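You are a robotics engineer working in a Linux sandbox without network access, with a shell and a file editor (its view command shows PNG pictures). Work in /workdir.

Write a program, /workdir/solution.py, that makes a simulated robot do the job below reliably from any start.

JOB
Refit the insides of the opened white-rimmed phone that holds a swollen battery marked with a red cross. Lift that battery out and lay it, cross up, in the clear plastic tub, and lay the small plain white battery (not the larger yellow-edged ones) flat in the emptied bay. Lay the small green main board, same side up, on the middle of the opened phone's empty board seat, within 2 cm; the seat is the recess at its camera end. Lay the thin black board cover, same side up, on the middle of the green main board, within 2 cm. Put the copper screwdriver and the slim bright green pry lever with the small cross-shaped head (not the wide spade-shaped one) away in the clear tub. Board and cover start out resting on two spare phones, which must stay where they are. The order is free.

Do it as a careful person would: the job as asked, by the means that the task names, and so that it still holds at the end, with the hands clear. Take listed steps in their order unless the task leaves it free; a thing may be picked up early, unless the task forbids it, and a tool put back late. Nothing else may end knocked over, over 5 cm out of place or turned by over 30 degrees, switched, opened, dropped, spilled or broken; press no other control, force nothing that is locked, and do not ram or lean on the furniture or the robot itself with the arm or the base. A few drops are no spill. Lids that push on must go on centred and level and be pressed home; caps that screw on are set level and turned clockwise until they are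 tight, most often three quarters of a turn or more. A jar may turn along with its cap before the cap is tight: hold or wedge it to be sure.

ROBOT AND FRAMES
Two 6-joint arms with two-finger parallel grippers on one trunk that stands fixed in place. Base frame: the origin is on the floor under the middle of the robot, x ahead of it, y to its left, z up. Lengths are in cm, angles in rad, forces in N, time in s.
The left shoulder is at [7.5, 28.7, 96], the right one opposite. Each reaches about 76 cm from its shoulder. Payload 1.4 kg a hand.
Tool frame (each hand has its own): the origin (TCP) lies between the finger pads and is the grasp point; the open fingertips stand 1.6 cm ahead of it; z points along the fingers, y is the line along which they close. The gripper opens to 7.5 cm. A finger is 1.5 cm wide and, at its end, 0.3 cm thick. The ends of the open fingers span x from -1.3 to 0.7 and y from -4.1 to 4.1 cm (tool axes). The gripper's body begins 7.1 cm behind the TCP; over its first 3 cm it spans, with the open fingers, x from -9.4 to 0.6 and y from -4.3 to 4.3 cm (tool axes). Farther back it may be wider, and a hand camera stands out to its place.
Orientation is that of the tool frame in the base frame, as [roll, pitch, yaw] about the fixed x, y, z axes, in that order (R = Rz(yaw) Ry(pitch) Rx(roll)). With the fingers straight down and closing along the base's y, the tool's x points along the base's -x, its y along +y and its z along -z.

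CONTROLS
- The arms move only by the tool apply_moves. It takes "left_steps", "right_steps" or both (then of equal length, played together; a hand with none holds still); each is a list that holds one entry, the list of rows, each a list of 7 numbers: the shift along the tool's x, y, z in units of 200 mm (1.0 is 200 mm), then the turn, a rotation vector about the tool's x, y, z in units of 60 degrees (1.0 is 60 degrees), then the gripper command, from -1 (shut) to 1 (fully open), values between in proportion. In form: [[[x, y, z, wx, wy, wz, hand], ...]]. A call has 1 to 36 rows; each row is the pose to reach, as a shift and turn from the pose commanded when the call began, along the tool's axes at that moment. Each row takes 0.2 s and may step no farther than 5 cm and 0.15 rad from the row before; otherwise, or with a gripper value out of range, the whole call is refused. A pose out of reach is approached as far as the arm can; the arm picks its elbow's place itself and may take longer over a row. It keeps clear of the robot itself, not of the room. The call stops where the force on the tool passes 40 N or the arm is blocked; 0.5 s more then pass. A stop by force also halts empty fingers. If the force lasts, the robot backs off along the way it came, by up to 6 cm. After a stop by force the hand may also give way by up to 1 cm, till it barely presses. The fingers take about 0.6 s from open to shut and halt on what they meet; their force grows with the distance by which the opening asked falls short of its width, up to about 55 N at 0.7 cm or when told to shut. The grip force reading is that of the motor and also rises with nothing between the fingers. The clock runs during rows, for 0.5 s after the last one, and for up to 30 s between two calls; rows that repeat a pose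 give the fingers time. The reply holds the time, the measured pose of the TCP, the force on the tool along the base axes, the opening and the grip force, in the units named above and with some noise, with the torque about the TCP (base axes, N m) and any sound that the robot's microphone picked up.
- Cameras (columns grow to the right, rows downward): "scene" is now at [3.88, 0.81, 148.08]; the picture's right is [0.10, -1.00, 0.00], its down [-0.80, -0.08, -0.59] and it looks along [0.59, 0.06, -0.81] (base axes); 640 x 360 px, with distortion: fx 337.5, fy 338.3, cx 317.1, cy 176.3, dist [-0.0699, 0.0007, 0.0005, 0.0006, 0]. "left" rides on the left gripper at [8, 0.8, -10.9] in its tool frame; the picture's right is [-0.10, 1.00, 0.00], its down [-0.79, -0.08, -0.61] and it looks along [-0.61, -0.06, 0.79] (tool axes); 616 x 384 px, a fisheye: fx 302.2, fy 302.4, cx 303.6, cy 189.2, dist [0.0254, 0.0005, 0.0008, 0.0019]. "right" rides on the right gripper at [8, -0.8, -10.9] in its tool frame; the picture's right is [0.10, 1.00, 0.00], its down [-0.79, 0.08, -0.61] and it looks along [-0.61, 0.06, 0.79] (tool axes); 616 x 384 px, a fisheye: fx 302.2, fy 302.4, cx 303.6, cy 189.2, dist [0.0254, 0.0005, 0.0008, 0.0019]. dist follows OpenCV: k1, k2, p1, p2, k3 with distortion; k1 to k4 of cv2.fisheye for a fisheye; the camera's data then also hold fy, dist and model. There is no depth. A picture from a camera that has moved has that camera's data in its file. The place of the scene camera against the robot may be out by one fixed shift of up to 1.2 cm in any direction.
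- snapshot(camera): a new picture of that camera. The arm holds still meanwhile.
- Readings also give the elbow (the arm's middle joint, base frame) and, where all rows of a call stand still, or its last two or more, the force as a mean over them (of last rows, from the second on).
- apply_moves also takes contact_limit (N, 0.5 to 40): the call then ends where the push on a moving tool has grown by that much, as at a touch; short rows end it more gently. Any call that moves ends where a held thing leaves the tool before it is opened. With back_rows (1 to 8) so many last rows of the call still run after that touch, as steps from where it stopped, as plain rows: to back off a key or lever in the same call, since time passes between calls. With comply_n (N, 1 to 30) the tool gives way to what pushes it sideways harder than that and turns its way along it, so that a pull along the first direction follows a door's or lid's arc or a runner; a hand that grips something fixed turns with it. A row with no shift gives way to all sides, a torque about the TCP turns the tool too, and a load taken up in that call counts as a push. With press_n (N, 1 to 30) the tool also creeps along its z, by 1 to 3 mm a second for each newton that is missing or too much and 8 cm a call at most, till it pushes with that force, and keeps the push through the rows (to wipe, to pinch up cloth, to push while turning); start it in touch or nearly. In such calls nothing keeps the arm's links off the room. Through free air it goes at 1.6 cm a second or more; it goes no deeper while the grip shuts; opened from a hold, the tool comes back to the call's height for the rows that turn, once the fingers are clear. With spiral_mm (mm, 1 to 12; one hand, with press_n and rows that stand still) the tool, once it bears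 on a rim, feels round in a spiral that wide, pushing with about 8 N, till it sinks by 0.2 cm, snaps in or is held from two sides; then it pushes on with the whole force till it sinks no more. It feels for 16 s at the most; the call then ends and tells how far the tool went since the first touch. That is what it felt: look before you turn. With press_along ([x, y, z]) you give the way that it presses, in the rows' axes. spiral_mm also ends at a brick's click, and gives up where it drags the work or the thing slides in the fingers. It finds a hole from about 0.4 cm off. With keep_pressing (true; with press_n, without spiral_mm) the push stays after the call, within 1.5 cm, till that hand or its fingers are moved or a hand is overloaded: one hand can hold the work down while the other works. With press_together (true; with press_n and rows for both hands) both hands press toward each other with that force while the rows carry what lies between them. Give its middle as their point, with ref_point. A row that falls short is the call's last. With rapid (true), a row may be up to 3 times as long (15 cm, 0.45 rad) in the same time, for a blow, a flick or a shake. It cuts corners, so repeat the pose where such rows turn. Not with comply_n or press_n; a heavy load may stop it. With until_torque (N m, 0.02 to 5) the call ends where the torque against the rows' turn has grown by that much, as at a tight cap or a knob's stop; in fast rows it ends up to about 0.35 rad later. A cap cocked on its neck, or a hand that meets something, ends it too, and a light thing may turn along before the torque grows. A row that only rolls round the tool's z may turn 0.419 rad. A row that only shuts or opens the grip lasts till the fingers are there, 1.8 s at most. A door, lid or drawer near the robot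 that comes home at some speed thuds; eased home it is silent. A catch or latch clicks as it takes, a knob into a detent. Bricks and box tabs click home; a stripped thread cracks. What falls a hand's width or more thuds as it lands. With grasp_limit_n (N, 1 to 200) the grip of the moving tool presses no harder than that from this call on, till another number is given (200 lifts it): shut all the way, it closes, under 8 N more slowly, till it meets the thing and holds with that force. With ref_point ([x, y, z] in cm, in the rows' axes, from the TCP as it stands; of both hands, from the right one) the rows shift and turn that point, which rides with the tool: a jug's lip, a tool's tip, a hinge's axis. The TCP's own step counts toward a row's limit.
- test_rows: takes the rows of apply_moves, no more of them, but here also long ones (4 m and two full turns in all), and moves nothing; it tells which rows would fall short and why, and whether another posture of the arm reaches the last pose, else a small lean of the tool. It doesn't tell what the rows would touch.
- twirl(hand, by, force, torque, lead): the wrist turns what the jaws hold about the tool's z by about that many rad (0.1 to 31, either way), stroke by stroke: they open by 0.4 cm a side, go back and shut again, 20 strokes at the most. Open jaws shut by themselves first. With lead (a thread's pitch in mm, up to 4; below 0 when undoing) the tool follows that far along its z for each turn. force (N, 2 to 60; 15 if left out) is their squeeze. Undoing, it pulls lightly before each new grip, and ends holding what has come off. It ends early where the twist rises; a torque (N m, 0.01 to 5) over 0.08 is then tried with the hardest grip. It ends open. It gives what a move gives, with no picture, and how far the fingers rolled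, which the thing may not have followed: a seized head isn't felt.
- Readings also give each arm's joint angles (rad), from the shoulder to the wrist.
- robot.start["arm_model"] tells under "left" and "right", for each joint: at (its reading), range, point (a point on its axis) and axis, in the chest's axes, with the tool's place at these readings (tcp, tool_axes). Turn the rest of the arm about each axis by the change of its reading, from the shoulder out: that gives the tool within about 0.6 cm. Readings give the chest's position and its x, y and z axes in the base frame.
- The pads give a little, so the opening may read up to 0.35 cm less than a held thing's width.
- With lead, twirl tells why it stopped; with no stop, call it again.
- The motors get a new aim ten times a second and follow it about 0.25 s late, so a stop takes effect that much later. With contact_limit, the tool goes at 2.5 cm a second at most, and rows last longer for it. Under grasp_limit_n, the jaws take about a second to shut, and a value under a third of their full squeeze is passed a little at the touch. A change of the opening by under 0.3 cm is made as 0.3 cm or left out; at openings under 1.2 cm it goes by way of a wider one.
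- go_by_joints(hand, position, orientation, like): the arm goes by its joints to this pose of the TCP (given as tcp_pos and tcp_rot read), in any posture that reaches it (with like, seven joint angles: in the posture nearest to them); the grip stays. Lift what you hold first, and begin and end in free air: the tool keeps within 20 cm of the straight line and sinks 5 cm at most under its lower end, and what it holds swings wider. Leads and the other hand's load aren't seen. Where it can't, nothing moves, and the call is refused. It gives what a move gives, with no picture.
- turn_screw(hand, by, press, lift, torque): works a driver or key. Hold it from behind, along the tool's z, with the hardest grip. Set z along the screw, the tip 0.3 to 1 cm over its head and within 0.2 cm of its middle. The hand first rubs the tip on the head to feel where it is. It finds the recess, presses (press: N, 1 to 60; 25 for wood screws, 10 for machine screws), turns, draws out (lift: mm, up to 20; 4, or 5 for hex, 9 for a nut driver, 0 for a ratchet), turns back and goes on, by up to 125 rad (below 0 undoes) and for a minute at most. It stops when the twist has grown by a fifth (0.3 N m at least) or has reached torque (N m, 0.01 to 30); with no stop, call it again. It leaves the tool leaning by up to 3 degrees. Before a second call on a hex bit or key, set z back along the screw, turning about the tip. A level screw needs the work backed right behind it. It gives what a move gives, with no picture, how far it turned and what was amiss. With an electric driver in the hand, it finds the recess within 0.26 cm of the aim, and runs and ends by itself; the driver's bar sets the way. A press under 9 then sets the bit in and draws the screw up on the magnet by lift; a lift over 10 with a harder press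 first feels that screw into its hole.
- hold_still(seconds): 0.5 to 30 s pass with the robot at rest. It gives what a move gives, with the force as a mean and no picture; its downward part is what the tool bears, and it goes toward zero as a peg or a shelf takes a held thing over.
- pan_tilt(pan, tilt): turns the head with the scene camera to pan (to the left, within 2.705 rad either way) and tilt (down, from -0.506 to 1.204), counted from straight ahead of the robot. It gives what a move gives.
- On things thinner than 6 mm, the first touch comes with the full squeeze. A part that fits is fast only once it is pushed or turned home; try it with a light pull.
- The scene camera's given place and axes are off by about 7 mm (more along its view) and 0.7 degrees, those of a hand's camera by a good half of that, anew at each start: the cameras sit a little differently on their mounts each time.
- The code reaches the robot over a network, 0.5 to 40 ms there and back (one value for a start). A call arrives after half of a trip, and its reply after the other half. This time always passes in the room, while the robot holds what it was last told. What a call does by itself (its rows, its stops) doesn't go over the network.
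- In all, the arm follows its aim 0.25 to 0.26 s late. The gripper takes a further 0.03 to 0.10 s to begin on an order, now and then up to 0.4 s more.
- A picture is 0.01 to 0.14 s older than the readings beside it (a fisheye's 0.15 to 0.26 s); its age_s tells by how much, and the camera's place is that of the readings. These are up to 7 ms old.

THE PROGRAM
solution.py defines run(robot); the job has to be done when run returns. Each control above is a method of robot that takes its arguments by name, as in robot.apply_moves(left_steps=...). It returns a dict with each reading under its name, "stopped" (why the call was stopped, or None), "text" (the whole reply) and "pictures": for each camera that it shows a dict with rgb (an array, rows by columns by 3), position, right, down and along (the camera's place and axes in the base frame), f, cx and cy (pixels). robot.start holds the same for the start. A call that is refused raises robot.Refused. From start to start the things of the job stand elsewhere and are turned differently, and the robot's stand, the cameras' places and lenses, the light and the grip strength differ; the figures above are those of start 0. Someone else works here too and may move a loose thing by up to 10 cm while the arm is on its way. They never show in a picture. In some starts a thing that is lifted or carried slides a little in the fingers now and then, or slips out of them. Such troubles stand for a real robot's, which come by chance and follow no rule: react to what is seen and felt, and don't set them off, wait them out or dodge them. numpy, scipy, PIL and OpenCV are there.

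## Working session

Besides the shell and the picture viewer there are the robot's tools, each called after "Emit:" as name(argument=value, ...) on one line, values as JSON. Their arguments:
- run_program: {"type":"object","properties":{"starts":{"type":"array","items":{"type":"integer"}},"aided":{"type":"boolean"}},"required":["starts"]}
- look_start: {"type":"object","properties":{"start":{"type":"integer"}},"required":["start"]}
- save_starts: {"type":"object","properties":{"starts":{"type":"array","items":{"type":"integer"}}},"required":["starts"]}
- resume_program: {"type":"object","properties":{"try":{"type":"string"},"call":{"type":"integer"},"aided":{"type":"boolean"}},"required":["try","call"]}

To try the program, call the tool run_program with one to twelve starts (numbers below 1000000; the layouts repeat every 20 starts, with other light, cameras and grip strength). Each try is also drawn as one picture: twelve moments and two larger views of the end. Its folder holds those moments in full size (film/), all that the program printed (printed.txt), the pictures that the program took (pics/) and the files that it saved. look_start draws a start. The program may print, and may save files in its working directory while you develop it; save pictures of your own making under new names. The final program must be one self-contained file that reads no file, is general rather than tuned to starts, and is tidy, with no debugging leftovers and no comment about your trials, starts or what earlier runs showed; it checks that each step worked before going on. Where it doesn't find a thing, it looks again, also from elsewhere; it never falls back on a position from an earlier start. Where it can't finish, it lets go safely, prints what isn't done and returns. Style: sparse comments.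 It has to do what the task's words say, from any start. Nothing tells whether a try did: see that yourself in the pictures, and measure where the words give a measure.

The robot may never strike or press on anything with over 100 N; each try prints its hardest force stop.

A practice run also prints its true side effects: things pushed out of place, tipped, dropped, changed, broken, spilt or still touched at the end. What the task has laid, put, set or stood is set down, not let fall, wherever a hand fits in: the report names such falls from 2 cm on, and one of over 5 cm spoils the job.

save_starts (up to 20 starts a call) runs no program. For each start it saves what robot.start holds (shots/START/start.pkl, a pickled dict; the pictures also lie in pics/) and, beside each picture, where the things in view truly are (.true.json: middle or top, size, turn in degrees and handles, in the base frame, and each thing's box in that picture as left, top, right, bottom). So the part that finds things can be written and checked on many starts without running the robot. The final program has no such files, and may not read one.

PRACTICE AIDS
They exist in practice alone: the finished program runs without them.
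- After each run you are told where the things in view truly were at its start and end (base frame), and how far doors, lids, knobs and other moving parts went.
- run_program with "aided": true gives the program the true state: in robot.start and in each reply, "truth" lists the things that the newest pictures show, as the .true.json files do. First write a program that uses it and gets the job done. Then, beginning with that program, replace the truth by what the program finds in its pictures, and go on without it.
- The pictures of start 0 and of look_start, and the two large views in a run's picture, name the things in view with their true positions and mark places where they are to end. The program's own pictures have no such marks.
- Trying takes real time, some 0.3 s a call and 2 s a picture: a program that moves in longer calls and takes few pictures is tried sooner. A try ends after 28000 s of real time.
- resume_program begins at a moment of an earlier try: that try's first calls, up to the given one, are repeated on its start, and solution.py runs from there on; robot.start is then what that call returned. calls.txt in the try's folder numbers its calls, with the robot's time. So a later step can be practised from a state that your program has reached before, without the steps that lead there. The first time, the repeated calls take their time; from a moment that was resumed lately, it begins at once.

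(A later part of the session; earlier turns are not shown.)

```bash
cd /workdir/dev; cat src/10_geometry.py src/20_view.py
```

```text
"""Refit an opened phone: swap its battery, lay in board and cover, stow two tools.

Lengths are in cm, angles in rad, forces in N.
"""
from collections import namedtuple
from contextlib import suppress
from itertools import product

import cv2
import numpy as np
from scipy.spatial.transform import Rotation

TABLE = 76.0
UP = np.array([0.0, 0.0, 1.0])
SIDE = {"left": 1, "right": -1}
FULL_GAP = 7.5
# Midway between the two fingertip corners that face the hand camera (tool frame).
TIP = np.array([0.6, 0.0, 1.6])


class Failed(Exception):
    """A step did not work."""


class Lost(Failed):
    def __init__(self, name):
        super().__init__(f"the {name} is not where it was")
        self.name = name


# ---------------------------------------------------------------- geometry

def rotation(vector):
    return cv2.Rodrigues(np.asarray(vector, float))[0]


def rotvec(matrix):
    return Rotation.from_matrix(matrix).as_rotvec()


def wrap(angle, period=2 * np.pi):
    return (angle + period / 2) % period - period / 2


def norm(vectors):
    return np.linalg.norm(vectors, axis=-1)


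def squared(axes):
    """The rotation matrix nearest to these three axes."""
    u, _, v = np.linalg.svd(np.array(axes, float).T)
    return u @ v


class Frame:
    """A rigid pose."""

    def __init__(self, p=(0, 0, 0), R=None):
        self.p = np.array(p, float)
        self.R = np.eye(3) if R is None else R

    def __matmul__(self, other):
        return Frame(self(other.p), self.R @ other.R)

    def __call__(self, points):
        return np.asarray(points, float) @ self.R.T + self.p

    def inverse(self):
        return Frame(-self.p @ self.R, self.R.T)

    def shifted(self, shift):
        return Frame(self.p + shift, self.R)

    def nudged(self, step):
        return Frame(self.p + step[:3], rotation(step[3:]) @ self.R)

    def step_to(self, other):
        return np.r_[other.p - self.p, rotvec(other.R @ self.R.T)]

    @property
    def yaw(self):
        return np.arctan2(self.R[1, 0] - self.R[0, 1], self.R[0, 0] + self.R[1, 1])

    @property
    def tilt(self):
        return np.arccos(np.clip(self.R[2, 2], -1, 1))


def lying(x, y, z, yaw=0.0):
    return Frame((x, y, z), rotation(UP * yaw))


def pointing(p, yaw, lean):
    """The hand with its fingers down, leaning away from its camera."""
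    return Frame(p, rotation(UP * yaw) @ rotation((0, -lean, 0)) @ np.diag([-1.0, 1.0, -1.0]))


def miss(hand, goal):
    """The fingertips' step to their goal, along and about the heading, the closing line and the vertical."""
    across = goal.R[:, 1] * (1, 1, 0)
    step = [goal(TIP) - hand(TIP), hand.step_to(goal)[3:]]
    return (step @ squared([np.cross(across, UP), across, UP])).ravel()


# ---------------------------------------------------------------- pictures

def blur(image, sigma):
    return cv2.GaussianBlur(image, (0, 0), sigma)


def sample(image, pixels, how=cv2.INTER_LINEAR):
    if pixels.ndim == 2:
        return sample(image, pixels[None], how)[0]
    return cv2.remap(image, pixels.astype(np.float32), None, how, borderMode=cv2.BORDER_REPLICATE)


class View:
    """A picture with its lens, the pose of its camera and the pixels that nothing hides."""

    def __init__(self, picture):
        self.rgb = np.asarray(picture["rgb"], np.float32)
        self.given = self.pose = Frame(picture["position"], squared([picture[k] for k in ("right", "down", "along")]))
        self.focal = np.array([picture["f"], picture.get("fy", picture["f"])])
        self.centre = np.array([picture["cx"], picture["cy"]])
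        self.dist = np.asarray(picture.get("dist", np.zeros(5)), float)
        self.fisheye = picture.get("model") == "fisheye"
        rows, cols = self.rgb.shape[:2]
        self.clear = np.zeros((rows, cols), np.uint8)
        self.clear[3:-3, 3:-3] = 1
        if self.fisheye:
            v, u = np.mgrid[:rows, :cols]
            self.clear[np.hypot(u - cols / 2, v - rows / 2) > 0.545 * cols] = 0

    def project(self, points, pose=None):
        pose = pose or self.pose
        x, y, z = np.moveaxis((points - pose.p) @ pose.R, -1, 0)
        z, k = np.maximum(z, 1e-3), self.dist
        if self.fisheye:
            r = np.hypot(x, y) + 1e-9
            t = np.arctan2(r, z)
            s = t * t
            gain = t * (1 + s * (k[0] + s * (k[1] + s * (k[2] + s * k[3])))) / r
            x, y = x * gain, y * gain
        else:
            x, y = x / z, y / z
            s = np.minimum(x * x + y * y, 3.0)
            gain = 1 + s * (k[0] + s * (k[1] + s * k[4]))
            x, y = (x * gain + 2 * k[2] * x * y + k[3] * (s + 2 * x * x),
                    y * gain + 2 * k[3] * x * y + k[2] * (s + 2 * y * y))
        return np.stack([x, y], -1) * self.focal + self.centre

    def shows(self, pixels):
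        return sample(self.clear, pixels, cv2.INTER_NEAREST) > 0

    def outline(self, points, pose=None):
        pixels = np.clip(self.project(points, pose), -2000, 2000)
        return cv2.convexHull(np.round(pixels).astype(np.int32))

    def without(self, solids, margin, pose=None):
        """The same view with what lies behind these convex solids counted as hidden."""
        view = object.__new__(View)
        view.__dict__.update(self.__dict__, clear=self.clear.copy())
        for points in solids:
            outline = self.outline(points, pose)
            cv2.fillConvexPoly(view.clear, outline, 0)
            cv2.polylines(view.clear, [outline], True, 0, 2 * margin + 1)
        return view


def plane_grid(low, high, cell, z):
    x, y = np.meshgrid(np.arange(low[0], high[0], cell), np.arange(low[1], high[1], cell), indexing="ij")
    return np.stack([x, y, np.full_like(x, z)], -1)


def ground_shift(points, camera, slope):
    """How a small camera motion moves what it sees on the table, measured along slope."""
    ray = points - camera.p
    pull = np.c_[slope, -(slope * ray[:, :2]).sum(1) / ray[:, 2]]
    return np.c_[pull, np.cross(ray, pull)]


class Cloth:
    """Finds the true pose of a hand camera by matching the table's pattern with the scene picture."""

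    def __init__(self, view, middle):
        self.view, self.middle = view, middle
        self.low, self.high = middle[:2] + (-12.5, -50), middle[:2] + (21, 52)

    @staticmethod
    def colours(view, pose, grid, cell):
        pixels = view.project(grid, pose)
        spread = 0.35 * cell * view.focal[0] / (pose.p[2] - TABLE) / 1.6
        return sample(blur(view.rgb, max(spread, 0.3)), pixels), view.shows(pixels)

    @staticmethod
    def pattern(rgb, mask, soft):
        """Band-passed hue, which shadows hardly change."""
        weight = mask.astype(np.float32)[..., None]

        def smooth(image, sigma):
            return blur(image * weight, sigma) / (blur(weight, sigma)[..., None] + 1e-4)

        r, g, b = cv2.split(smooth(rgb, soft))
        total = r + g + b + 40
        hue = cv2.merge([(r - g) / total, (g - b) / total, 30 / total])
        return hue - smooth(hue, 4.0)

    def window(self, pose, cell):
        reach = min(2.3 * (pose.p[2] - TABLE) + 6, 45)
        low, high = np.maximum(self.low, pose.p[:2] - reach), np.minimum(self.high, pose.p[:2] + reach)
        grid = plane_grid(low, np.maximum(high, low + 10), cell, TABLE)
        return grid, norm(grid[..., :2] - pose.p[:2]) < reach

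    def rough_shift(self, view, pose, reach):
        cell = 0.4
        grid, near = self.window(pose, cell)
        patterns = []
        for source, camera in ((view, pose), (self.view, self.view.pose)):
            rgb, mask = self.colours(source, camera, grid, cell)
            patterns.append(np.tanh(self.pattern(rgb, mask & near, 1.2) * 10) * (mask & near)[..., None])
        n = int(reach / cell)
        score = cv2.matchTemplate(np.pad(patterns[1], ((n, n), (n, n), (0, 0))), patterns[0], cv2.TM_CCORR)
        return pose.shifted(np.r_[(np.array(np.unravel_index(score.argmax(), score.shape)) - n) * cell, 0])

    def equations(self, view, pose, cell):
        """Normal equations in the steps of the hand and scene cameras, and how alike the two pictures are."""
        grid, near = self.window(pose, cell)
        seen, mask = self.colours(view, pose, grid, cell)
        known, known_mask = self.colours(self.view, self.view.pose, grid, cell)
        mask &= known_mask & near
        seen, known = self.pattern(seen, mask, np.hypot(1.1, 0.17 / cell)), self.pattern(known, mask, 1.1)
        inner = cv2.erode(mask.astype(np.uint8), np.ones((3, 3))) > 0
        power = [blur((a * b).sum(-1) * inner, 4.0) + 1e-6 for a, b in ((seen, seen), (known, known), (seen, known))]
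        alike = power[2] / np.sqrt(power[0] * power[1])
        seen = seen * np.clip(np.sqrt(power[1] / power[0]), 0.6, 1.6)[..., None]
        slope = np.stack(np.gradient((seen + known) / (2 * cell), axis=(0, 1)), -1)
        i, j, c = np.nonzero(inner[..., None] & (norm(slope) * cell > 0.012))
        if len(i) < 30:
            return np.zeros((12, 12)), np.zeros(12), 0.0
        error, slope, points = (seen - known)[i, j, c], slope[i, j, c], grid[i, j]
        noise = max(1.5 * np.median(abs(error)), 0.008)
        footprint = norm(points - pose.p) ** 2 / (pose.p[2] - TABLE) / view.focal[0]
        weight = np.clip(alike[i, j], 0.1, 1) ** 2 / (1 + (error / (2.5 * noise)) ** 2)
        weight /= 25 * noise ** 2 * (1 + (footprint / 0.3) ** 2)
        J = np.c_[ground_shift(points, pose, slope), -ground_shift(points, self.view.pose, slope)]
        return (J.T * weight) @ J, (J.T * weight) @ error, float(np.median(alike[i, j]))

    def locate(self, view, solids, guess, doubt):
        """Sets the view's pose and what is known of it, starting from a guess with covariance doubt."""
        prior = np.linalg.inv(doubt)
        view.pose, view.certainty, view.alike = guess, np.zeros((6, 6)), 0.0
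        for reach in (0, 6.0):
            pose = self.rough_shift(view, guess, reach) if reach else guess
            for cell, rounds in ((0.6, 6), (0.33, 5), (0.18, 4)):
                bare = view.without(solids, 3, pose)
                for _ in range(rounds):
                    H, b, alike = self.equations(bare, pose, cell)
                    step = np.linalg.solve(H[:6, :6] + prior, b[:6] + prior @ pose.step_to(guess))
                    pose = pose.nudged(step)
                    if norm(step[:3]) < 0.08 * cell:
                        break
            if alike > max(view.alike, 0.85):
                view.pose, view.certainty, view.alike = pose, H[:6, :6], alike
            if view.alike > 0.95:
                break
        view.doubt = np.linalg.inv(view.certainty + prior)

    def level(self, views, solids):
        """Corrects the tilt of the scene camera so that all pictures agree on a flat table."""
        middle = Frame(np.r_[(self.low + self.high) / 2, TABLE])
        for _ in range(3):
            scene = self.view.pose
            swing = np.array([np.r_[np.cross(axis, scene.p - middle.p), axis] for axis in np.eye(3)[:2]]).T
            A, parts = np.eye(2) / 0.01 ** 2, []
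            rhs = A @ scene.step_to(self.view.given)[3:5]
            for view in views:
                H, b, _ = self.equations(view.without(solids, 3), view.pose, 0.18)
                own, link = np.linalg.inv(H[:6, :6] + np.diag([1, 1, 1, 400, 400, 400])), H[:6, 6:] @ swing
                A += swing.T @ H[6:, 6:] @ swing - link.T @ own @ link
                rhs += swing.T @ b[6:] - link.T @ own @ b[:6]
                parts.append((own @ b[:6], own @ link))
            tilt = np.linalg.solve(A, rhs)
            self.view.pose = scene.nudged(swing @ tilt)
            for view, (free, tied) in zip(views, parts):
                view.pose = view.pose.nudged(free - tied @ tilt)

    def rescale(self, factor, centre):
        scene = self.view.pose
        self.view.pose = Frame(centre + factor * (scene.p - centre), scene.R)
```

```bash
cd /workdir/dev; cat src/30_shapes.py
```

```text
# ---------------------------------------------------------------- recognising things

LIGHT, RED, YELLOW, BRIGHT, ANY = range(5)
CHANNELS = np.array([[0, 0.4, 0.6], [1, -1, 0], [0, 1, -1], [0.6, 0.3, 0.1]], np.float32)
WHITE, GREY, GREEN, COPPER, NO_COPPER, DULL = range(6)


def ramp(x, low, high):
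    return np.clip((x - low) / (high - low), 0, 1)


def colour_classes(rgb):
    """How well each pixel fits each of the colours, from -1 to 1."""
    r, g, b = np.moveaxis(rgb, -1, 0)
    top, low = np.maximum(np.maximum(r, g), b), np.minimum(np.minimum(r, g), b)
    saturation = (top - low) / (top + 20)
    warmth = (g - b) / (abs(r - b) + 8)
    copper = ramp(warmth, 0.05, 0.17) * ramp(warmth, 0.6, 0.46) * ramp((r - b) / (r + 20), 0.15, 0.35)
    return 2 * np.stack([
        ramp(saturation, 0.34, 0.2) * ramp(low, 50, 100),
        ramp(saturation, 0.4, 0.24) * ramp(top, 40, 80),
        ramp((g - np.maximum(r, b)) / (g + 20), 0.1, 0.28),
        copper, 1 - copper,
        ramp((np.maximum(r, g) - b) / (top + 30), 0.4, 0.22)], -1) - 1


def box(x0, x1, y0, y1):
    return [(x0, y0), (x1, y0), (x1, y1), (x0, y1), (x0, y0)]


def ring(x, y, radius, corners=8):
    turns = np.linspace(0, 2 * np.pi, corners + 1)
    return list(zip(x + radius * np.cos(turns), y + radius * np.sin(turns)))


def rounded(length, width, radius):
    path = [(sx * (length / 2 - radius) + radius * np.cos(a), sy * (width / 2 - radius) + radius * np.sin(a))
            for k, (sx, sy) in enumerate(((1, 1), (-1, 1), (-1, -1), (1, -1)))
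            for a in (k + np.linspace(0, 1, 4)) * np.pi / 2]
    return path + path[:1]


def edge(path, z, channel, sign=1, foot=None, step=0.4, half=0.0):
    """Points of an edge whose channel is higher (sign 1) or lower on the path's left.

    Where the camera sees the wall under the edge, the edge shows at the height foot.
    """
    rows = []
    for a, b in zip(np.array(path[:-1], float), np.array(path[1:], float)):
        count = max(1, round(norm(b - a) / step))
        out = np.array([b[1] - a[1], a[0] - b[0]]) / norm(b - a)
        for t in (np.arange(count) + 0.5) / count:
            rows.append([*(a + t * (b - a)), z, z if foot is None else foot, *out, channel, sign, half])
    return rows


def stroke(path, z, channel, width, sign=1, step=0.5):
    return [row for way in (path, path[::-1]) for row in edge(way, z, channel, sign, None, step, width / 2)]


def spots(points, z, colour):
    return [[x, y, z, colour] for x, y in points]


def lattice(xs, ys):
    return [(x, y) for x in xs for y in ys]


class Shape:
    """The look of a thing, with the origin in the middle of its underside."""

    def __init__(self, size, edges, colours=(), period=2 * np.pi):
        self.size, self.period = np.array(size), period
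        edges, colours = np.array(edges), np.array(colours).reshape(-1, 4)
        self.points, self.foot, self.half = edges[:, :3], edges[:, 3], edges[:, 8]
        self.out = np.c_[edges[:, 4:6], np.zeros(len(edges))]
        self.channel, self.sign = edges[:, 6].astype(int), edges[:, 7]
        self.spots, self.colour = colours[:, :3], colours[:, 3].astype(int)

    def edges(self, pose, camera, finest):
        """Edge points and their outward directions; thin strokes are widened to finest."""
        points, out = pose(self.points), self.out @ pose.R.T
        wall = ((camera.p - points) * out).sum(1) > 0
        points += np.outer(wall * (self.foot - self.points[:, 2]), pose.R[:, 2])
        return points + out * np.where(self.half > 0, np.maximum(self.half, finest), 0)[:, None], out

    def solid(self, pose, margin=0.0):
        x, y = self.size[:2] / 2 + margin
        return pose([(a, b, z) for a in (-x, x) for b in (-y, y) for z in (0, self.size[2])])


def battery_edges(top, foot, white_from):
    y, band = 2.9, 2.79
    return (edge([(band, y), (white_from, y)], top, LIGHT, foot=foot)
            + edge([(white_from, -y), (band, -y)], top, LIGHT, foot=foot)
            + edge([(band, -1.8), (band, y)], top, LIGHT)
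            + stroke([(band + 0.22, -1.8), (band + 0.22, y)], top, YELLOW, 0.44, step=0.6))


AROUND_CROSS = [(-2.2, 0), (1.2, 0), (-0.4, 1.7), (-0.4, -1.7)] + lattice((-1.2, 0.4, 2.0), (-2.4, 2.4))
ON_CROSS = [(-0.4 + t, s * t) for t in (-1.3, -0.9, -0.5, 0, 0.5, 0.9, 1.3) for s in (-1, 1)]
SHIELDS = [(-2.19, 0.31, -1.94, 0.27), (0.63, 2.55, -2.05, -0.25), (-0.17, 1.64, 0.69, 2.07)]
LEVER_SIDE = [(4.9, 0), (4.4, 0.4), (4.15, 1.0), (3.5, 0.85), (3.3, 0.35), (-4.9, 0.35)]

PHONE_RIM = np.roll(rounded(14.8, 7.5, 1.05)[:-1], 8, axis=0)
EMPTY_SEAT = lattice((2.6, 3.8, 5, 6.2), (-2, 0, 2))
BAY = Frame((-1.9, -0.1, 0.35))
SEAT = Frame((4.4, 0, 0.5))

SHAPES = {
    "loaded phone": Shape(
        (14.8, 7.5, 1.2),
        stroke(PHONE_RIM * (0.985, 0.97), 0.7, LIGHT, 0.25, step=0.8) + edge(PHONE_RIM, 0.7, RED, -1, foot=0.2)
        + edge([(-4.8, 2.7), (-4.8, -2.9)], 0.8, BRIGHT) + edge([(1.4, -2.9), (1.4, 2.7)], 0.8, BRIGHT),
        spots(EMPTY_SEAT, 0.5, DULL) + spots(AROUND_CROSS + BAY.p[:2], 1.0, WHITE)),
    "phone": Shape(
        (14.8, 7.5, 0.75),
        edge(PHONE_RIM, 0.72, LIGHT, foot=0.15, step=0.5)
        + edge(box(-6.86, -5.76, 0.72, 2.24), 0.68, LIGHT, step=0.3)
        + edge([(-5.3, 3.5), (-5.3, 3.07), (-0.5, 3.07)], 0.72, LIGHT, step=0.3)
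        + [row for y in (-3.05, -0.2, 3.05) for row in edge(ring(-6.47, y, 0.19, 6), 0.72, LIGHT)]
        + [row for x, y in lattice((2.05, 4.35, 6.62), (-3.05, 3.05))
           for row in edge(ring(x, y, 0.3, 6), 0.58, BRIGHT)],
        spots(lattice((-6.5, -3, 0, 3, 6), (-2.2, 0, 2.2)), 0.7, DULL)),
    "tub": Shape((17.4, 12.4, 4.0), stroke(rounded(17.0, 12.0, 1.9), 3.95, LIGHT, 0.5, step=0.8), period=np.pi),
    "spare phone": Shape(
        (11.5, 6.0, 1.0), edge(rounded(11.4, 6.0, 0.7), 1.0, RED, -1, foot=0.5, step=0.5),
        spots(lattice((-5, -3, -1, 1, 3, 5), (-2.3, 0, 2.3)), 1.0, DULL), period=np.pi),
    "swollen battery": Shape(
        (6.5, 5.8, 0.8),
        battery_edges(0.44, 0.44, -2.8) + edge([(-2.8, 2.9), (-2.8, -2.9)], 0.44, RED)
        + stroke([(-2.05, -1.65), (1.25, 1.65)], 0.8, RED, 0.25, step=0.3)
        + stroke([(-2.05, 1.65), (1.25, -1.65)], 0.8, RED, 0.25, step=0.3),
        spots(AROUND_CROSS, 0.7, WHITE)),
    "white battery": Shape(
        (6.5, 5.8, 0.4),
        battery_edges(0.4, 0.05, -3.24) + edge([(-3.24, 2.9), (-3.24, -2.9)], 0.4, LIGHT, foot=0.05),
        spots(AROUND_CROSS + ON_CROSS, 0.4, WHITE)),
    "main board": Shape(
        (5.4, 5.0, 0.2),
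        edge(box(-2.7, 2.7, -2.5, 2.5), 0.1, RED, -1, foot=0.0, step=0.6)
        + [row for shield in SHIELDS for row in edge(box(*shield), 0.19, LIGHT, foot=0.12, step=0.3)],
        spots([((x0 + x1) / 2 + a, (y0 + y1) / 2 + b) for x0, x1, y0, y1 in SHIELDS
               for a, b in lattice((-0.5, 0, 0.5), (-0.35, 0.35))], 0.2, GREY)
        + spots(lattice((-2.2, 0, 2.2), (-2, 0, 2)), 0.1, DULL)),
    "board cover": Shape(
        (5.4, 6.9, 0.15),
        edge(ring(0, 0, 0.88, 6), 0.13, LIGHT, step=0.22)
        + edge([(2.4, 3.45), (-2.4, 3.45)], 0.1, LIGHT, -1, foot=0.0, step=0.6)
        + edge([(-2.4, -3.45), (2.4, -3.45)], 0.1, LIGHT, -1, foot=0.0, step=0.6)
        + stroke([(-1.55, -1.18), (1.28, -1.18), (1.28, 1.18), (-1.55, 1.18)], 0.12, LIGHT, 0.08, step=1.0)
        + stroke([(0.4, 2.6), (-1.55, 2.6), (-1.55, -2.6), (0.7, -2.6)], 0.12, LIGHT, 0.08, step=1.0)
        + stroke([(2.2, -1.7), (2.2, -0.3)], 0.15, LIGHT, 0.58, step=0.35)
        + edge(box(-2.47, -2.13, 0.9, 1.3), 0.15, LIGHT, step=0.2)
        + edge(box(0.55, 1.27, 1.95, 2.36), 0.15, LIGHT, step=0.3)
        + edge(ring(1.92, 1.78, 0.46), 0.15, LIGHT),
        spots(lattice((-2, -0.7, 0.7, 2), (-3, -1.6, 1.6, 3)), 0.1, DULL)),
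    "screwdriver": Shape(
        (11.5, 0.75, 0.75),
        stroke([(-5.6, 0), (3.2, 0)], 0.37, ANY, 0.66, step=0.35)
        + stroke([(1.5, 0), (3.3, 0)], 0.3, LIGHT, 0.55) + stroke([(3.9, 0), (5.5, 0)], 0.25, LIGHT, 0.3)
        + edge([(-5.8, 0.3), (-5.8, -0.3)], 0.45, ANY, step=0.15)
        + edge([(1.15, -0.2), (1.15, 0.2)], 0.5, RED, step=0.1),
        spots(lattice(np.linspace(-5.4, 0.7, 16), (-0.18, 0.18)), 0.4, COPPER)
        + spots(lattice(np.linspace(-5.4, 0.7, 6), (-0.75, 0.75)) + lattice((-7.5, -7, -6.5, 2, 3, 4, 5), (0,)),
                0.4, NO_COPPER)
        + spots(lattice(np.linspace(1.6, 4.2, 12), (0,)), 0.3, GREY)),
    "pry lever": Shape(
        (9.8, 1.9, 0.5),
        edge(LEVER_SIDE + [(x, -y) for x, y in LEVER_SIDE[::-1]], 0.3, RED, -1, foot=0.05),
        spots(lattice(np.linspace(-4.5, 4.4, 20), (0,)) + lattice((3.7, 4.0), (-0.55, 0.55)), 0.3, GREEN)),
}


def gradients(rgb):
    """Unit-like gradients of the three channels, and the doubled direction of any edge."""
    rgb = blur(rgb, 0.9)
    values = rgb @ CHANNELS.T
    values[..., [LIGHT, BRIGHT]] = np.log(values[..., [LIGHT, BRIGHT]] + 15)
    values[..., [RED, YELLOW]] *= 3 / (rgb.sum(-1, keepdims=True) + 60)
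    gx, gy = np.gradient(values, axis=(0, 1))
    slope = gx + 1j * gy
    doubled = (slope ** 2).sum(-1) / ((abs(slope) ** 2).sum(-1) + 0.04 ** 2)
    return slope / np.hypot(abs(slope), 0.025), doubled


def candidates(view, shape, low, high, z, yaws, count):
    """The best poses of a shape that lies flat at height z with its middle between low and high."""
    middle = np.r_[(np.asarray(low) + high) / 2, z]
    cell = float(np.clip(1.0 * norm(middle - view.pose.p) / view.focal[0], 0.11, 0.22))
    radius = norm(shape.size[:2]) / 2
    if yaws is None:
        yaws = (0, shape.period)
    level = z + np.median(shape.points[:, 2])
    border = int(radius / cell) + 14
    grid = plane_grid(low - border * cell, high + (border + 1) * cell, cell, level)
    pixels = view.project(grid)
    rgb, shown = sample(blur(view.rgb, 0.7) if view.fisheye else view.rgb, pixels), view.shows(pixels)
    slope, doubled = gradients(rgb)
    classes = np.moveaxis(colour_classes(rgb) * shown[..., None], -1, 0).astype(np.float32, order="C")
    ways = np.exp(2j * np.pi * np.arange(24) / 24).astype(np.complex64)
    maps = {}
    for channel in set(shape.channel):
        for k, way in enumerate(ways):
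            along = (doubled / way ** 2 if channel == ANY else -slope[..., channel] / way).real * shown
            maps[channel, k] = (along if channel == ANY else along * abs(along)).astype(np.float32)
    rows, cols = np.array(shown.shape) - 2 * border
    ray = middle - view.pose.p

    def cells(points):
        flat = points[:, :2] + np.outer(level - points[:, 2], ray[:2] / ray[2]) - middle[:2]
        return np.clip(np.round(flat / cell).astype(int) + border, 0, 2 * border)

    found = []
    for yaw in np.arange(yaws[0], yaws[1] + 1e-6, min(1.6 * cell / radius, 0.12)):
        pose = lying(*middle, yaw)
        points, out = shape.edges(pose, view.pose, 1.2 * cell)
        turn = np.round(np.arctan2(out[:, 1] * shape.sign, out[:, 0] * shape.sign) * 12 / np.pi).astype(int) % 24
        layers = [maps[key] for key in zip(shape.channel, turn)] + [classes[c] for c in shape.colour]
        total = np.zeros((rows, cols), np.float32)
        for layer, (i, j) in zip(layers, cells(np.vstack([points, pose(shape.spots)])).tolist()):
            total += layer[i:i + rows, j:j + cols]
        for _ in range(2):
            i, j = np.unravel_index(total.argmax(), total.shape)
            found.append((total[i, j], lying(*grid[i + border, j + border, :2], z, yaw)))
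            total[max(i - 15, 0):i + 15, max(j - 15, 0):j + 15] = -1e3
    kept = []
    for _, pose in sorted(found, key=lambda item: -item[0]):
        if all(norm(pose.p - k.p) > 1.0 or abs(wrap(pose.yaw - k.yaw, shape.period)) > 0.4 for k in kept):
            kept.append(pose)
            if len(kept) == count:
                break
    return kept


def edge_offsets(view, pixels, across, channel, sign, reach):
    """Distance in pixels from each point to the nearest fitting edge along across, and its strength."""
    steps = np.arange(-reach - 1.5, reach + 1.6, 0.5)
    along = across[:, ::-1] * (1, -1)
    line = pixels[:, None] + steps[:, None] * across[:, None]
    rgb = sum(sample(view.rgb, line + k * along[:, None]) for k in (-1, 0, 1)) / 3
    drop = (rgb[:, :-4] + rgb[:, 1:-3] - rgb[:, 3:-1] - rgb[:, 4:]) / 2
    drop /= rgb.mean((1, 2))[:, None, None] + 25
    index = np.arange(len(pixels))
    response = (drop @ CHANNELS.T)[index, :, channel % ANY] * sign[:, None]
    response[channel == ANY] = norm(drop[channel == ANY]) * 0.7
    steps = steps[2:-2]
    best = 1 + (response * (1 - 0.5 * (steps / (reach + 1)) ** 2))[:, 1:-1].argmax(1)
    a, b, c = (response[index, best + k] for k in (-1, 0, 1))
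    peak = (b >= a) & (b >= c) & (b > 0)
    offset = steps[best] + peak * 0.25 * (c - a) / np.maximum(2 * b - a - c, 1e-6)
    return offset, peak * b ** 2 / (b ** 2 + 0.08 ** 2)


def stiffness(pose, leeway):
    axes = np.kron(np.eye(2), pose.R) / leeway
    return axes @ axes.T


def pixel_rates(view, camera, points, across, centre):
    """How far points move along across in the picture as they shift and turn about a centre."""
    moves = [np.broadcast_to(axis, points.shape) for axis in np.eye(3)]
    moves += [np.cross(axis, points - centre) for axis in np.eye(3)]
    shifts = view.project(points + 1e-3 * np.array(moves), camera) - view.project(points, camera)
    return 1e3 * (shifts * across).sum(-1).T


class Sighting:
    """A shape fitted to one picture; leeway is how far it may stray along and about its own axes."""

    FLAT = (1, 1, 1e-4, 1e-5, 1e-5, 0.3)
    LEVEL = (1, 1, 0.5, 1e-5, 1e-5, 0.3)
    LOOSE = (1, 1, 0.5, 0.1, 0.1, 0.3)

    def __init__(self, view, shape, pose, leeway=FLAT):
        self.view, self.shape, self.pose = view, shape, pose
        prior = stiffness(pose, leeway)
        pixel = norm(pose.p - view.pose.p) / view.focal[0]
        for reach in (max(0.3 / pixel, 2), max(0.2 / pixel, 2), 2.5, 2, 2):
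            points, across, offset, strength, shown = self.measure(pixel, reach)
            J = pixel_rates(view, view.pose, points, across, self.pose.p)
            step = np.zeros(6)
            for scale in (reach, 0.5 * reach, 0.35 * reach):
                weight = strength * shown / (1 + ((offset - J @ step) / scale) ** 2) ** 2 / 0.7 ** 2
                self.certainty = (J.T * weight) @ J
                step = np.linalg.solve(self.certainty + prior, (J.T * weight) @ offset + prior @ self.pose.step_to(pose))
            self.pose = self.pose.nudged(step)
        self.doubt = np.sqrt(np.diag(np.linalg.inv(self.certainty + prior)))
        _, _, offset, strength, shown = self.measure(pixel, 2)
        pixels = view.project(self.pose(np.vstack([shape.spots, [0, 0, 0]])))
        tones = colour_classes(sample(view.rgb, pixels))[np.arange(len(shape.colour)), shape.colour]
        self.marks = np.r_[strength * np.exp(-(offset / 1.5) ** 2), (tones + 1) / 2]
        self.shown = np.r_[shown, view.shows(pixels)[:-1]]
        self.seen = self.shown.mean()
        # The edges and each of the colours have to fit; what is hidden counts as doubtful.
        kinds, weight = np.r_[np.full(len(offset), -1), shape.colour], np.where(self.shown, 1, 0.1)
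        self.score = np.prod([np.average((self.marks * self.shown)[kinds == kind], weights=weight[kinds == kind])
                              for kind in set(kinds)])

    def measure(self, pixel, reach):
        points, out = self.shape.edges(self.pose, self.view.pose, pixel)
        pixels = self.view.project(points)
        along = self.view.project(points + 0.01 * np.cross(self.pose.R[:, 2], out)) - pixels
        across = along[:, ::-1] * (1, -1) / (norm(along)[:, None] + 1e-12)
        across *= np.sign(((self.view.project(points + 0.01 * out) - pixels) * across).sum(1))[:, None]
        offset, strength = edge_offsets(self.view, pixels, across, self.shape.channel, self.shape.sign, reach)
        return points, across, offset, strength, self.view.shows(pixels)


def search(view, shape, low, high, z, yaws=None, leeway=Sighting.FLAT):
    """Sightings of a shape with its middle between low and high, best first."""
    sight = 1.3 * (view.pose.p[2] - TABLE) + 14
    low, high = (np.clip(corner, view.pose.p[:2] - sight, view.pose.p[:2] + sight) for corner in (low, high))
    poses = candidates(view, shape, low, high, z, yaws, 3 if norm(high - low) < 10 else 8)
    return sorted((Sighting(view, shape, pose, leeway) for pose in poses), key=lambda s: -s.score)


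FINGER_OUTLINE = np.array([(0.65, 2.28, -4.85), (0.65, 1.75, -3.59), (0.63, 0.75, -1.18), (0.61, 0.27, 1.6),
                           (0.53, 0.03, 1.62), (-0.61, 0.01, 1.5), (-2.17, 0.04, -0.35), (-4.72, 0.22, -3.14)])


def finger_edges(gap):
    points, ways = [], []
    for sign in (1, -1):
        corners = (FINGER_OUTLINE + (0, gap / 2, 0)) * (1, sign, 1)
        for a, b, count in zip(corners, corners[1:], (3, 6, 8, 2, 5, 6, 5)):
            points += [a + (k + 0.8) / (count + 0.6) * (b - a) for k in range(count)]
            ways += [sign * (b - a)] * count
    return np.array(points), np.array(ways)


def fit_mount(views, given):
    """The pose of a hand camera in its tool frame, from the outline of the fingers."""
    mount, prior = given, stiffness(given, (0.3, 0.3, 0.6, 0.005, 0.005, 0.005))
    for reach in (20, 14, 10, 6, 4, 2, 2):
        rows = []
        for view in views:
            points, ways = finger_edges(view.gap)
            pixels = view.project(points, mount)
            along = view.project(points + 0.01 * ways, mount) - pixels
            across = along[:, ::-1] * (-1, 1) / norm(along)[:, None]
            found = edge_offsets(view, pixels, across, np.full(len(points), BRIGHT), -np.ones(len(points)), reach)
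            rows.append(np.column_stack([*found, -pixel_rates(view, mount, points, across, mount.p)]))
        rows, step = np.vstack(rows), np.zeros(6)
        offset, strength, J = rows[:, 0], rows[:, 1], rows[:, 2:]
        for scale in (reach, 0.5 * reach, 0.25 * reach):
            weight = 8 * strength ** 2 / (1 + ((offset - J @ step) / scale) ** 2)
            step = np.linalg.solve((J.T * weight) @ J + prior, (J.T * weight) @ offset + prior @ mount.step_to(given))
        mount = mount.nudged(step)
    return mount


def gripper_solids(gap):
    """The fingers and the gripper's body as convex solids in the tool frame."""
    finger = np.array([(0.6, 0, 1.6), (0.6, 0.3, 1.6), (-0.8, 0, 1.6), (0.6, 2.7, -5), (0.6, 3, -7.2),
                       (0.6, 0, -7.2), (-8, 0, -6)]) + (0, gap / 2, 0)
    body = [(x, y, z) for x in (0.6, -8) for y in (-7, -3, 0, 3, 7) for z in (-5.9, -11)]
    return [finger, finger * (1, -1, 1), np.array(body)]
```

```bash
cd /workdir/dev; cat src/40_arm.py src/50_bench.py
```

```text
# ---------------------------------------------------------------- the arms

def twists(axes, arms):
    return np.vstack([np.cross(axes, arms).T, axes.T])


class Chain:
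    """The kinematics of one arm."""

    ELBOW, STRAIGHT = 2, 0.3

    def __init__(self, model, chest):
        used = norm(np.array(model["axis"])) > 0.5
        self.home, limits, points, axes = (np.array(model[k])[used] for k in ("at", "range", "point", "axis"))
        self.low, self.high = limits.T
        self.points, self.axes = chest(points), axes / norm(axes)[:, None] @ chest.R.T
        self.tool = chest @ Frame(model["tcp"], squared(model["tool_axes"]))

    def forward(self, q):
        """The tool's pose, the joints' axes and a point on each."""
        R, p, axes, points = np.eye(3), np.zeros(3), [], []
        for axis, point, angle in zip(self.axes, self.points, q - self.home):
            axes.append(R @ axis)
            points.append(R @ point + p)
            R = R @ rotation(axis * angle)
            p = points[-1] - R @ point
        return Frame(p, R) @ self.tool, np.array(axes), np.array(points)

    def solve(self, pose, q=None):
        q = self.home if q is None else q
        scale = np.array([1, 1, 1, 20, 20, 20])
        for _ in range(20):
            tool, axes, points = self.forward(q)
            error = tool.step_to(pose) * scale
            if norm(error) < 0.004:
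                return q
            J = twists(axes, tool.p - points) * scale[:, None]
            step = np.linalg.solve(J.T @ J + 0.1 * norm(error) * np.eye(6), J.T @ error)
            q = np.clip(q + step * min(1, 0.6 / abs(step).max()), self.low - 0.1, self.high + 0.1)
            q[self.ELBOW] = max(q[self.ELBOW], self.STRAIGHT)
        return None

    def room(self, q):
        """How far these joint angles are from the arm's limits."""
        if q is None:
            return -1.0
        return min((q - self.low).min(), (self.high - q).min(), 0.3 * (q[self.ELBOW] - self.STRAIGHT))


class Drift:
    """A Kalman filter for the step from where the motors put a hand camera to where it truly is."""

    JOINTS = [0.025] * 6
    TABLE_MAP = [0.8, 0.8, 0.5, 0.005, 0.005, 0.015]
    WANDER = np.array([0.25, 0.25, 0.25, 0.008, 0.008, 0.008])
    PLAY = np.array([0.06, 0.06, 0.06, 0.002, 0.002, 0.002])

    def __init__(self, chain):
        self.chain, self.q = chain, chain.home
        self.state = np.zeros(18)
        self.doubt = np.diag(np.r_[self.JOINTS, self.TABLE_MAP, self.WANDER] ** 2)

    def terms(self, q, camera):
        _, axes, points = self.chain.forward(q)
        H = np.c_[twists(axes, camera.p - points), np.eye(6, 3), twists(np.eye(3), camera.p - UP * TABLE), np.eye(6)]
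        return H, np.r_[np.ones(12), np.full(6, np.exp(-norm(q - self.q)))]

    def apply(self, q, camera):
        H, keep = self.terms(q, camera)
        return camera.nudged(H @ (keep * self.state))

    def advance(self, q, camera):
        """Moves on to these joint angles and gives the covariance of the camera's pose."""
        H, keep = self.terms(q, camera)
        self.q, self.state, self.doubt = q, keep * self.state, self.doubt * np.outer(keep, keep)
        self.doubt[12:, 12:] += np.diag((1 - keep[-1] ** 2) * self.WANDER ** 2 + self.PLAY ** 2)
        return H @ self.doubt @ H.T

    def learn(self, camera, view):
        H, _ = self.terms(self.q, camera)
        surprise = camera.step_to(view.pose) - H @ self.state
        self.state += self.doubt @ H.T @ np.linalg.solve(H @ self.doubt @ H.T, surprise)
        self.doubt = np.linalg.inv(np.linalg.inv(self.doubt) + H.T @ view.certainty @ H)


class Arm:
    """One arm. Its methods take and give true poses of the tool."""

    # How far friction lets each joint trail its command.
    SLACK = np.array([4, 13, 8, 4, 5, 5]) * 1e-3

    def __init__(self, robot, side):
        self.robot, self.side = robot, side
        start = robot.start
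        self.chain = Chain(start["arm_model"][side], Frame(start["chest position"], squared(start["chest axes"])))
        self.drift = Drift(self.chain)
        self.q = self.chain.home
        self.note(start)
        self.command, self.opening, self.load = self.q, FULL_GAP, None
        # After a stop the commanded pose is unknown (adrift) until the arm is parked.
        self.parked, self.adrift = False, True
        self.mount = self.reading.inverse() @ View(start["pictures"][side]).given

    def note(self, reply):
        turn = Rotation.from_euler("xyz", reply[self.side + "_tcp_rot"]).as_matrix()
        self.reading = Frame(reply[self.side + "_tcp_pos"], turn)
        self.gap = reply[self.side + "_finger_gap"]
        q = self.chain.solve(self.reading, self.q)
        self.q = self.q if q is None else q

    def true_pose(self, q):
        return self.drift.apply(q, self.chain.forward(q)[0] @ self.mount) @ self.mount.inverse()

    @property
    def pose(self):
        return self.true_pose(self.q)

    def joints_for(self, pose, q=None):
        """The joint readings at which the tool truly has this pose, or None."""
        if q is None:
            q = self.chain.solve(pose.shifted(0.08 * (self.chain.points[0] - pose.p)))
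        for _ in range(3):
            if q is not None:
                q = self.chain.solve(pose.nudged(self.true_pose(q).step_to(self.chain.forward(q)[0])), q)
        return q

    def reaches(self, pose, room):
        return self.chain.room(self.joints_for(pose)) > room

    def eased(self, pose):
        """The pose, leaning outward about the fingertips or drawn in as far as the reach demands."""
        tip = pose(TIP)
        outward = (tip - self.chain.points[0]) * (1, 1, 0)
        outward /= norm(outward)
        for k in range(30):
            if self.reaches(pose, 0.05):
                return pose
            if k < 20 and -pose.R[2, 2] > np.cos(0.85):
                R = rotation(0.04 * np.cross(outward, UP)) @ pose.R
                pose = Frame(tip - R @ TIP, R)
            else:
                pose = pose.shifted(-outward)
        raise Failed(f"the {self.side} arm cannot reach {tip.round()}")

    def follow(self, path, **options):
        """Runs through these joint angles, leading each joint by what friction holds it back."""
        q, lag, commands = self.q, self.q - self.command, []
        for goal in path:
            lag = np.clip(lag - 4 * (goal - q), np.minimum(lag, -self.SLACK), np.maximum(lag, self.SLACK))
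            if len(path) > 2:
                lag += 0.5 * (np.clip(lag, -self.SLACK, self.SLACK) - lag)
            q = goal
            commands.append(q - lag)
        self.send(commands, **options)

    def send(self, commands, **options):
        for first in range(0, len(commands), 36):
            part, origin = commands[first:first + 36], self.chain.forward(self.command)[0].inverse()
            steps = [origin @ self.chain.forward(q)[0] for q in part]
            grip = 2 * self.opening / FULL_GAP - 1
            rows = [np.r_[step.p / 20, rotvec(step.R) * 3 / np.pi, grip].tolist() for step in steps]
            reply = self.robot.apply_moves(**{self.side + "_steps": [rows]}, **options)
            self.note(reply)
            self.command, self.parked = part[-1], False
            if reply["stopped"] or "out of reach" in reply["text"] or abs(self.q - self.command).max() > 0.2:
                self.command, self.adrift = self.q, True
                raise Failed(f"the {self.side} arm stopped short: {reply['stopped']}")

    def path_to(self, poses, pace):
        """Joint angles row by row, never sagging under the straight way between two poses."""
        path = [self.q]
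        for pose in poses:
            start, goal = path[-1], self.joints_for(pose)
            if self.chain.room(goal) < 0.02:
                raise Failed(f"the {self.side} arm cannot reach {pose.p.round()}")
            a, b = (self.chain.forward(q)[0].p for q in (start, goal))
            rows = int(max(1.5 * norm(b - a) / pace, norm(goal - start) / 0.085)) + 1
            for t in np.arange(1, rows + 1) / rows:
                t = 0.5 * t + 0.5 * t * t * (3 - 2 * t)
                q = start + t * (goal - start)
                tool = self.chain.forward(q)[0]
                lifted = self.chain.solve(tool.shifted(UP * max(a[2] + t * (b - a)[2] - tool.p[2], 0)), q)
                path.append(lifted if self.chain.room(lifted) > 0.02 else q)
        return path[1:]

    def go(self, *poses, pace=4.0):
        self.follow(self.path_to(poses, pace))

    def settle(self, pose, within):
        """Goes to a pose and corrects until each coordinate is within its tolerance."""
        for _ in range(5):
            self.go(pose, pace=2.0)
            if (abs(miss(self.pose, pose)) < within).all():
                break

    def rise(self, height, pace=2.0):
        self.go(self.eased(self.pose.shifted(UP * height)), pace=pace)

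    def lower(self, goal, beyond):
        """Goes down over the goal until the hand no longer follows; tells whether it touched."""
        stalls = 0
        for _ in range(25):
            height = self.pose.p[2] - goal.p[2]
            if stalls == 2 or height < -beyond:
                break
            self.go(goal.shifted(UP * (height - 0.25)))
            stalls = stalls + 1 if self.pose.p[2] - goal.p[2] > height - 0.09 else 0
            trace("    lower", miss(self.pose, goal) * DEG, stalls)
        return stalls == 2

    def set_fingers(self, opening, rows=3, **options):
        self.opening = float(np.clip(opening, 0, FULL_GAP))
        self.send([self.command] * rows, **options)

    def grip(self, force):
        for _ in range(4):
            before = self.gap
            self.set_fingers(0, grasp_limit_n=force)
            if before - self.gap < 0.06:
                break

    def park(self):
        if not self.parked:
            if self.pose(TIP)[2] < TABLE + 9:
                self.rise(TABLE + 10 - self.pose(TIP)[2], pace=4.0)
            sign = SIDE[self.side]
            pose = pointing((22, 44 * sign, 100), 0.3 * sign, 0)
            turn = Rotation.from_matrix(pose.R).as_euler("xyz")
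            self.note(self.robot.go_by_joints(hand=self.side, position=pose.p.tolist(), orientation=turn.tolist()))
            self.command, self.parked, self.adrift = self.chain.solve(pose), True, False

    def picture(self):
        view = View(self.robot.snapshot(camera=self.side)["pictures"][self.side])
        view.q, view.gap = self.q, self.gap
        return view


# ---------------------------------------------------------------- what lies where

class Bench:
    """Keeps track of the things on the table, in the frame of the first scene picture."""

    START_HEIGHT = {"tub": 0, "white battery": 0, "main board": 1, "board cover": 1, "pry lever": 0, "screwdriver": 0.2}
    # The score from which a sighting in a hand picture is believed.
    SURE = {"phone": 0.45, "tub": 0.5, "spare phone": 0.4, "swollen battery": 0.45, "white battery": 0.6,
            "main board": 0.42, "board cover": 0.45, "screwdriver": 0.3, "pry lever": 0.3}

    def __init__(self, robot):
        self.robot = robot
        self.arms = [Arm(robot, side) for side in SIDE]
        self.poses, self.spares = {}, []
        self.cloth = self.area = None

    def solids(self):
        return ([SHAPES[name].solid(pose, 0.6) for name, pose in self.poses.items()]
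                + [SHAPES["spare phone"].solid(pose, 0.8) for pose in self.spares])

    def scene(self):
        for arm in self.arms:
            arm.park()
        view = View(self.robot.snapshot(camera="scene")["pictures"]["scene"])
        if self.cloth:
            view.pose = view.given @ self.cloth.view.given.inverse() @ self.cloth.view.pose
        return view

    def locate(self, arm, view):
        """The view without the gripper, at the camera's true pose."""
        view = view.without(gripper_solids(view.gap), 4, arm.mount)
        camera = arm.chain.forward(view.q)[0] @ arm.mount
        doubt = arm.drift.advance(view.q, camera)
        guess = arm.drift.apply(view.q, camera)
        self.cloth.locate(view, self.solids(), guess, doubt)
        arm.drift.learn(camera, view)
        trace_view(self, arm, view, guess)
        return view

    def look(self, arm):
        return self.locate(arm, arm.picture())

    def travel(self, arm, goal, height=TABLE + 7, pace=4.0):
        """Takes a hand to the goal, crossing the table with the fingertips at this height or above."""
        for other in self.arms:
            if other is not arm:
                other.park()
        way = []
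        if norm(miss(arm.pose, goal) * (1, 1, 0, 6, 6, 6)) > 2:
            way = [arm.eased(pose.shifted(UP * (height - pose(TIP)[2])))
                   for pose in (arm.pose, goal) if pose(TIP)[2] < height - 0.2]
        arm.go(*way, arm.eased(goal), pace=pace)

    def survey(self):
        """Finds the things, and the true places of the cameras."""
        for pan, tilt in ((-0.1, 1.05), (0.3, 0.9), (-0.5, 0.9)):
            self.robot.pan_tilt(pan=pan, tilt=tilt)
            scene = self.scene()
            phone = search(scene, SHAPES["loaded phone"], (20, -40), (75, 40), TABLE)[0]
            if phone.score > 0.4:
                break
        else:
            raise Failed("the opened phone is not in sight")
        middle = phone.pose.p
        self.area = np.maximum(middle[:2] - (16, 48), (18, -65)), np.minimum(middle[:2] + (21, 40), (78, 65))
        self.poses = {"phone": phone.pose, "swollen battery": phone.pose @ BAY}
        beside = scene.without(self.solids(), 1)
        for name, height in self.START_HEIGHT.items():
            self.poses[name] = search(beside, SHAPES[name], *self.area, TABLE + height)[0].pose
        for name in ("main board", "board cover"):
            place = self.poses[name].p[:2]
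            self.spares.append(search(scene, SHAPES["spare phone"], place - 5, place + 5, TABLE)[0].pose)
        self.cloth = Cloth(scene.without(self.solids(), 2), middle)
        views = self.calibrate([shot for arm in self.arms for shot in self.tour(arm)])
        self.poses["screwdriver"] = self.leads("screwdriver", views[-3:])[0].pose

    def tour(self, arm):
        """Pictures of the phone and of what lies on this arm's side of it."""
        sign, middle = SIDE[arm.side], self.poses["phone"].p
        for offset, yaw, opening in (((-2, 15 * sign, 13), 0.0, FULL_GAP), ((-4, 11 * sign, 9), -0.5 * sign, 2.5),
                                     ((-1, 0, 6.5), 0.0, FULL_GAP)):
            arm.opening = opening
            self.travel(arm, pointing(middle + offset, yaw, 0))
            yield arm, arm.picture()

    def calibrate(self, shots):
        for arm in self.arms:
            arm.mount = fit_mount([view for owner, view in shots if owner is arm], arm.mount)
        views = [view for view in (self.locate(*shot) for shot in shots) if view.alike]
        self.cloth.level(views, self.solids())
        # The phone's known size tells the true height of the cameras.
        ratios, weights = [1.0], [0.012 ** -2]
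        for view in views:
            phone, height = self.near(view, "phone", Sighting.LEVEL), view.pose.p[2] - TABLE
            if phone.score > self.SURE["phone"] and phone.seen > 0.6:
                ratios.append((view.pose.p[2] - phone.pose.p[2]) / height)
                weights.append((0.003 * (norm(view.pose.p - phone.pose.p) / 18) ** 3 / phone.seen ** 2) ** -2)
        trace("scale", (np.array(ratios) - 1) * 100, 100 * np.array(weights) ** -0.5)
        self.cloth.rescale(np.average(ratios, weights=weights), self.poses["phone"].p)
        for arm in self.arms:
            arm.drift = Drift(arm.chain)
        return [self.locate(*shot) for shot in shots]

    def near(self, view, name, leeway, reach=1.5, turn=0.12):
        """The best sighting of a thing round the place where it was last seen."""
        shape, pose = SHAPES[name], self.poses[name]
        yaws = pose.yaw + np.array([-1, 1]) * min(turn, shape.period / 2)
        found = search(view, shape, pose.p[:2] - reach, pose.p[:2] + reach, pose.p[2], yaws, leeway)
        found.append(Sighting(view, shape, pose, leeway))
        best = max(found, key=lambda sighting: self.merit(name, sighting))
        return max(best, Sighting(view, shape, best.pose, leeway), key=lambda sighting: sighting.score)

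    def merit(self, name, sighting):
        """The score, unless the sighting is of the other battery."""
        if name == "white battery":
            if Sighting(sighting.view, SHAPES["swollen battery"], sighting.pose).score > 0.85 * sighting.score:
                return 0.0
        return sighting.score

    def spot(self, view, name, leeway=Sighting.LEVEL, turn=0.12, trust=1.0):
        """Finds a thing in a hand picture, also if it has been moved, and notes its pose."""
        for reach, turn, needed in ((1.5, turn, trust), (11, np.pi, 1.0)):
            found = self.near(view, name, leeway, reach, turn)
            trace_sighting(self, name, found, reach)
            if self.merit(name, found) > needed * self.SURE[name]:
                self.poses[name] = found.pose
                return found.pose
        raise Lost(name)

    def leads(self, name, views):
        """Where a thing might be, likeliest first."""
        found = [sighting for view in views for sighting in search(view, SHAPES[name], *self.area, TABLE + 0.3)]
        work = self.poses["phone"].p
        found.sort(key=lambda sighting: 0.005 * norm(sighting.pose.p - work) - self.merit(name, sighting))
        return [a for i, a in enumerate(found) if all(norm(a.pose.p - b.pose.p) > 4 for b in found[:i])]

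    def inspect(self, place, yaw=0.0, height=9.0):
        """A picture of a place from above, by the nearer hand."""
        arm = min(self.arms, key=lambda arm: norm(place[:2] - arm.chain.points[0, :2]) + 6 * arm.parked)
        arm.opening = FULL_GAP
        self.travel(arm, pointing((*place[:2], TABLE + height), -yaw * SIDE[arm.side], 0))
        return self.look(arm)

    def find(self, name):
        """Looks for a lost thing: where it was, where the head sees its like, then all over the table."""
        def places():
            last = self.poses[name].p
            yield last, 0.0
            for lead in self.leads(name, [self.scene()])[:3]:
                yield lead.pose.p, 0.0
            yield last, 0.9
            for place in plane_grid(self.area[0] + 9, self.area[1] - 4, 16.0, TABLE).reshape(-1, 3):
                yield place, 0.0

        known = self.poses[name]
        for place, yaw in places():
            try:
                view = self.inspect(place, yaw)
                for height in (0, 1) if name in GRIPS else (0,):
                    self.poses[name] = lying(*place[:2], TABLE + height, known.yaw)
                    with suppress(Lost):
                        return self.spot(view, name, turn=np.pi)
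            except Failed as trouble:
                trace("find", trouble)
            self.poses[name] = known
        raise Failed(f"the {name} is nowhere to be seen")
```

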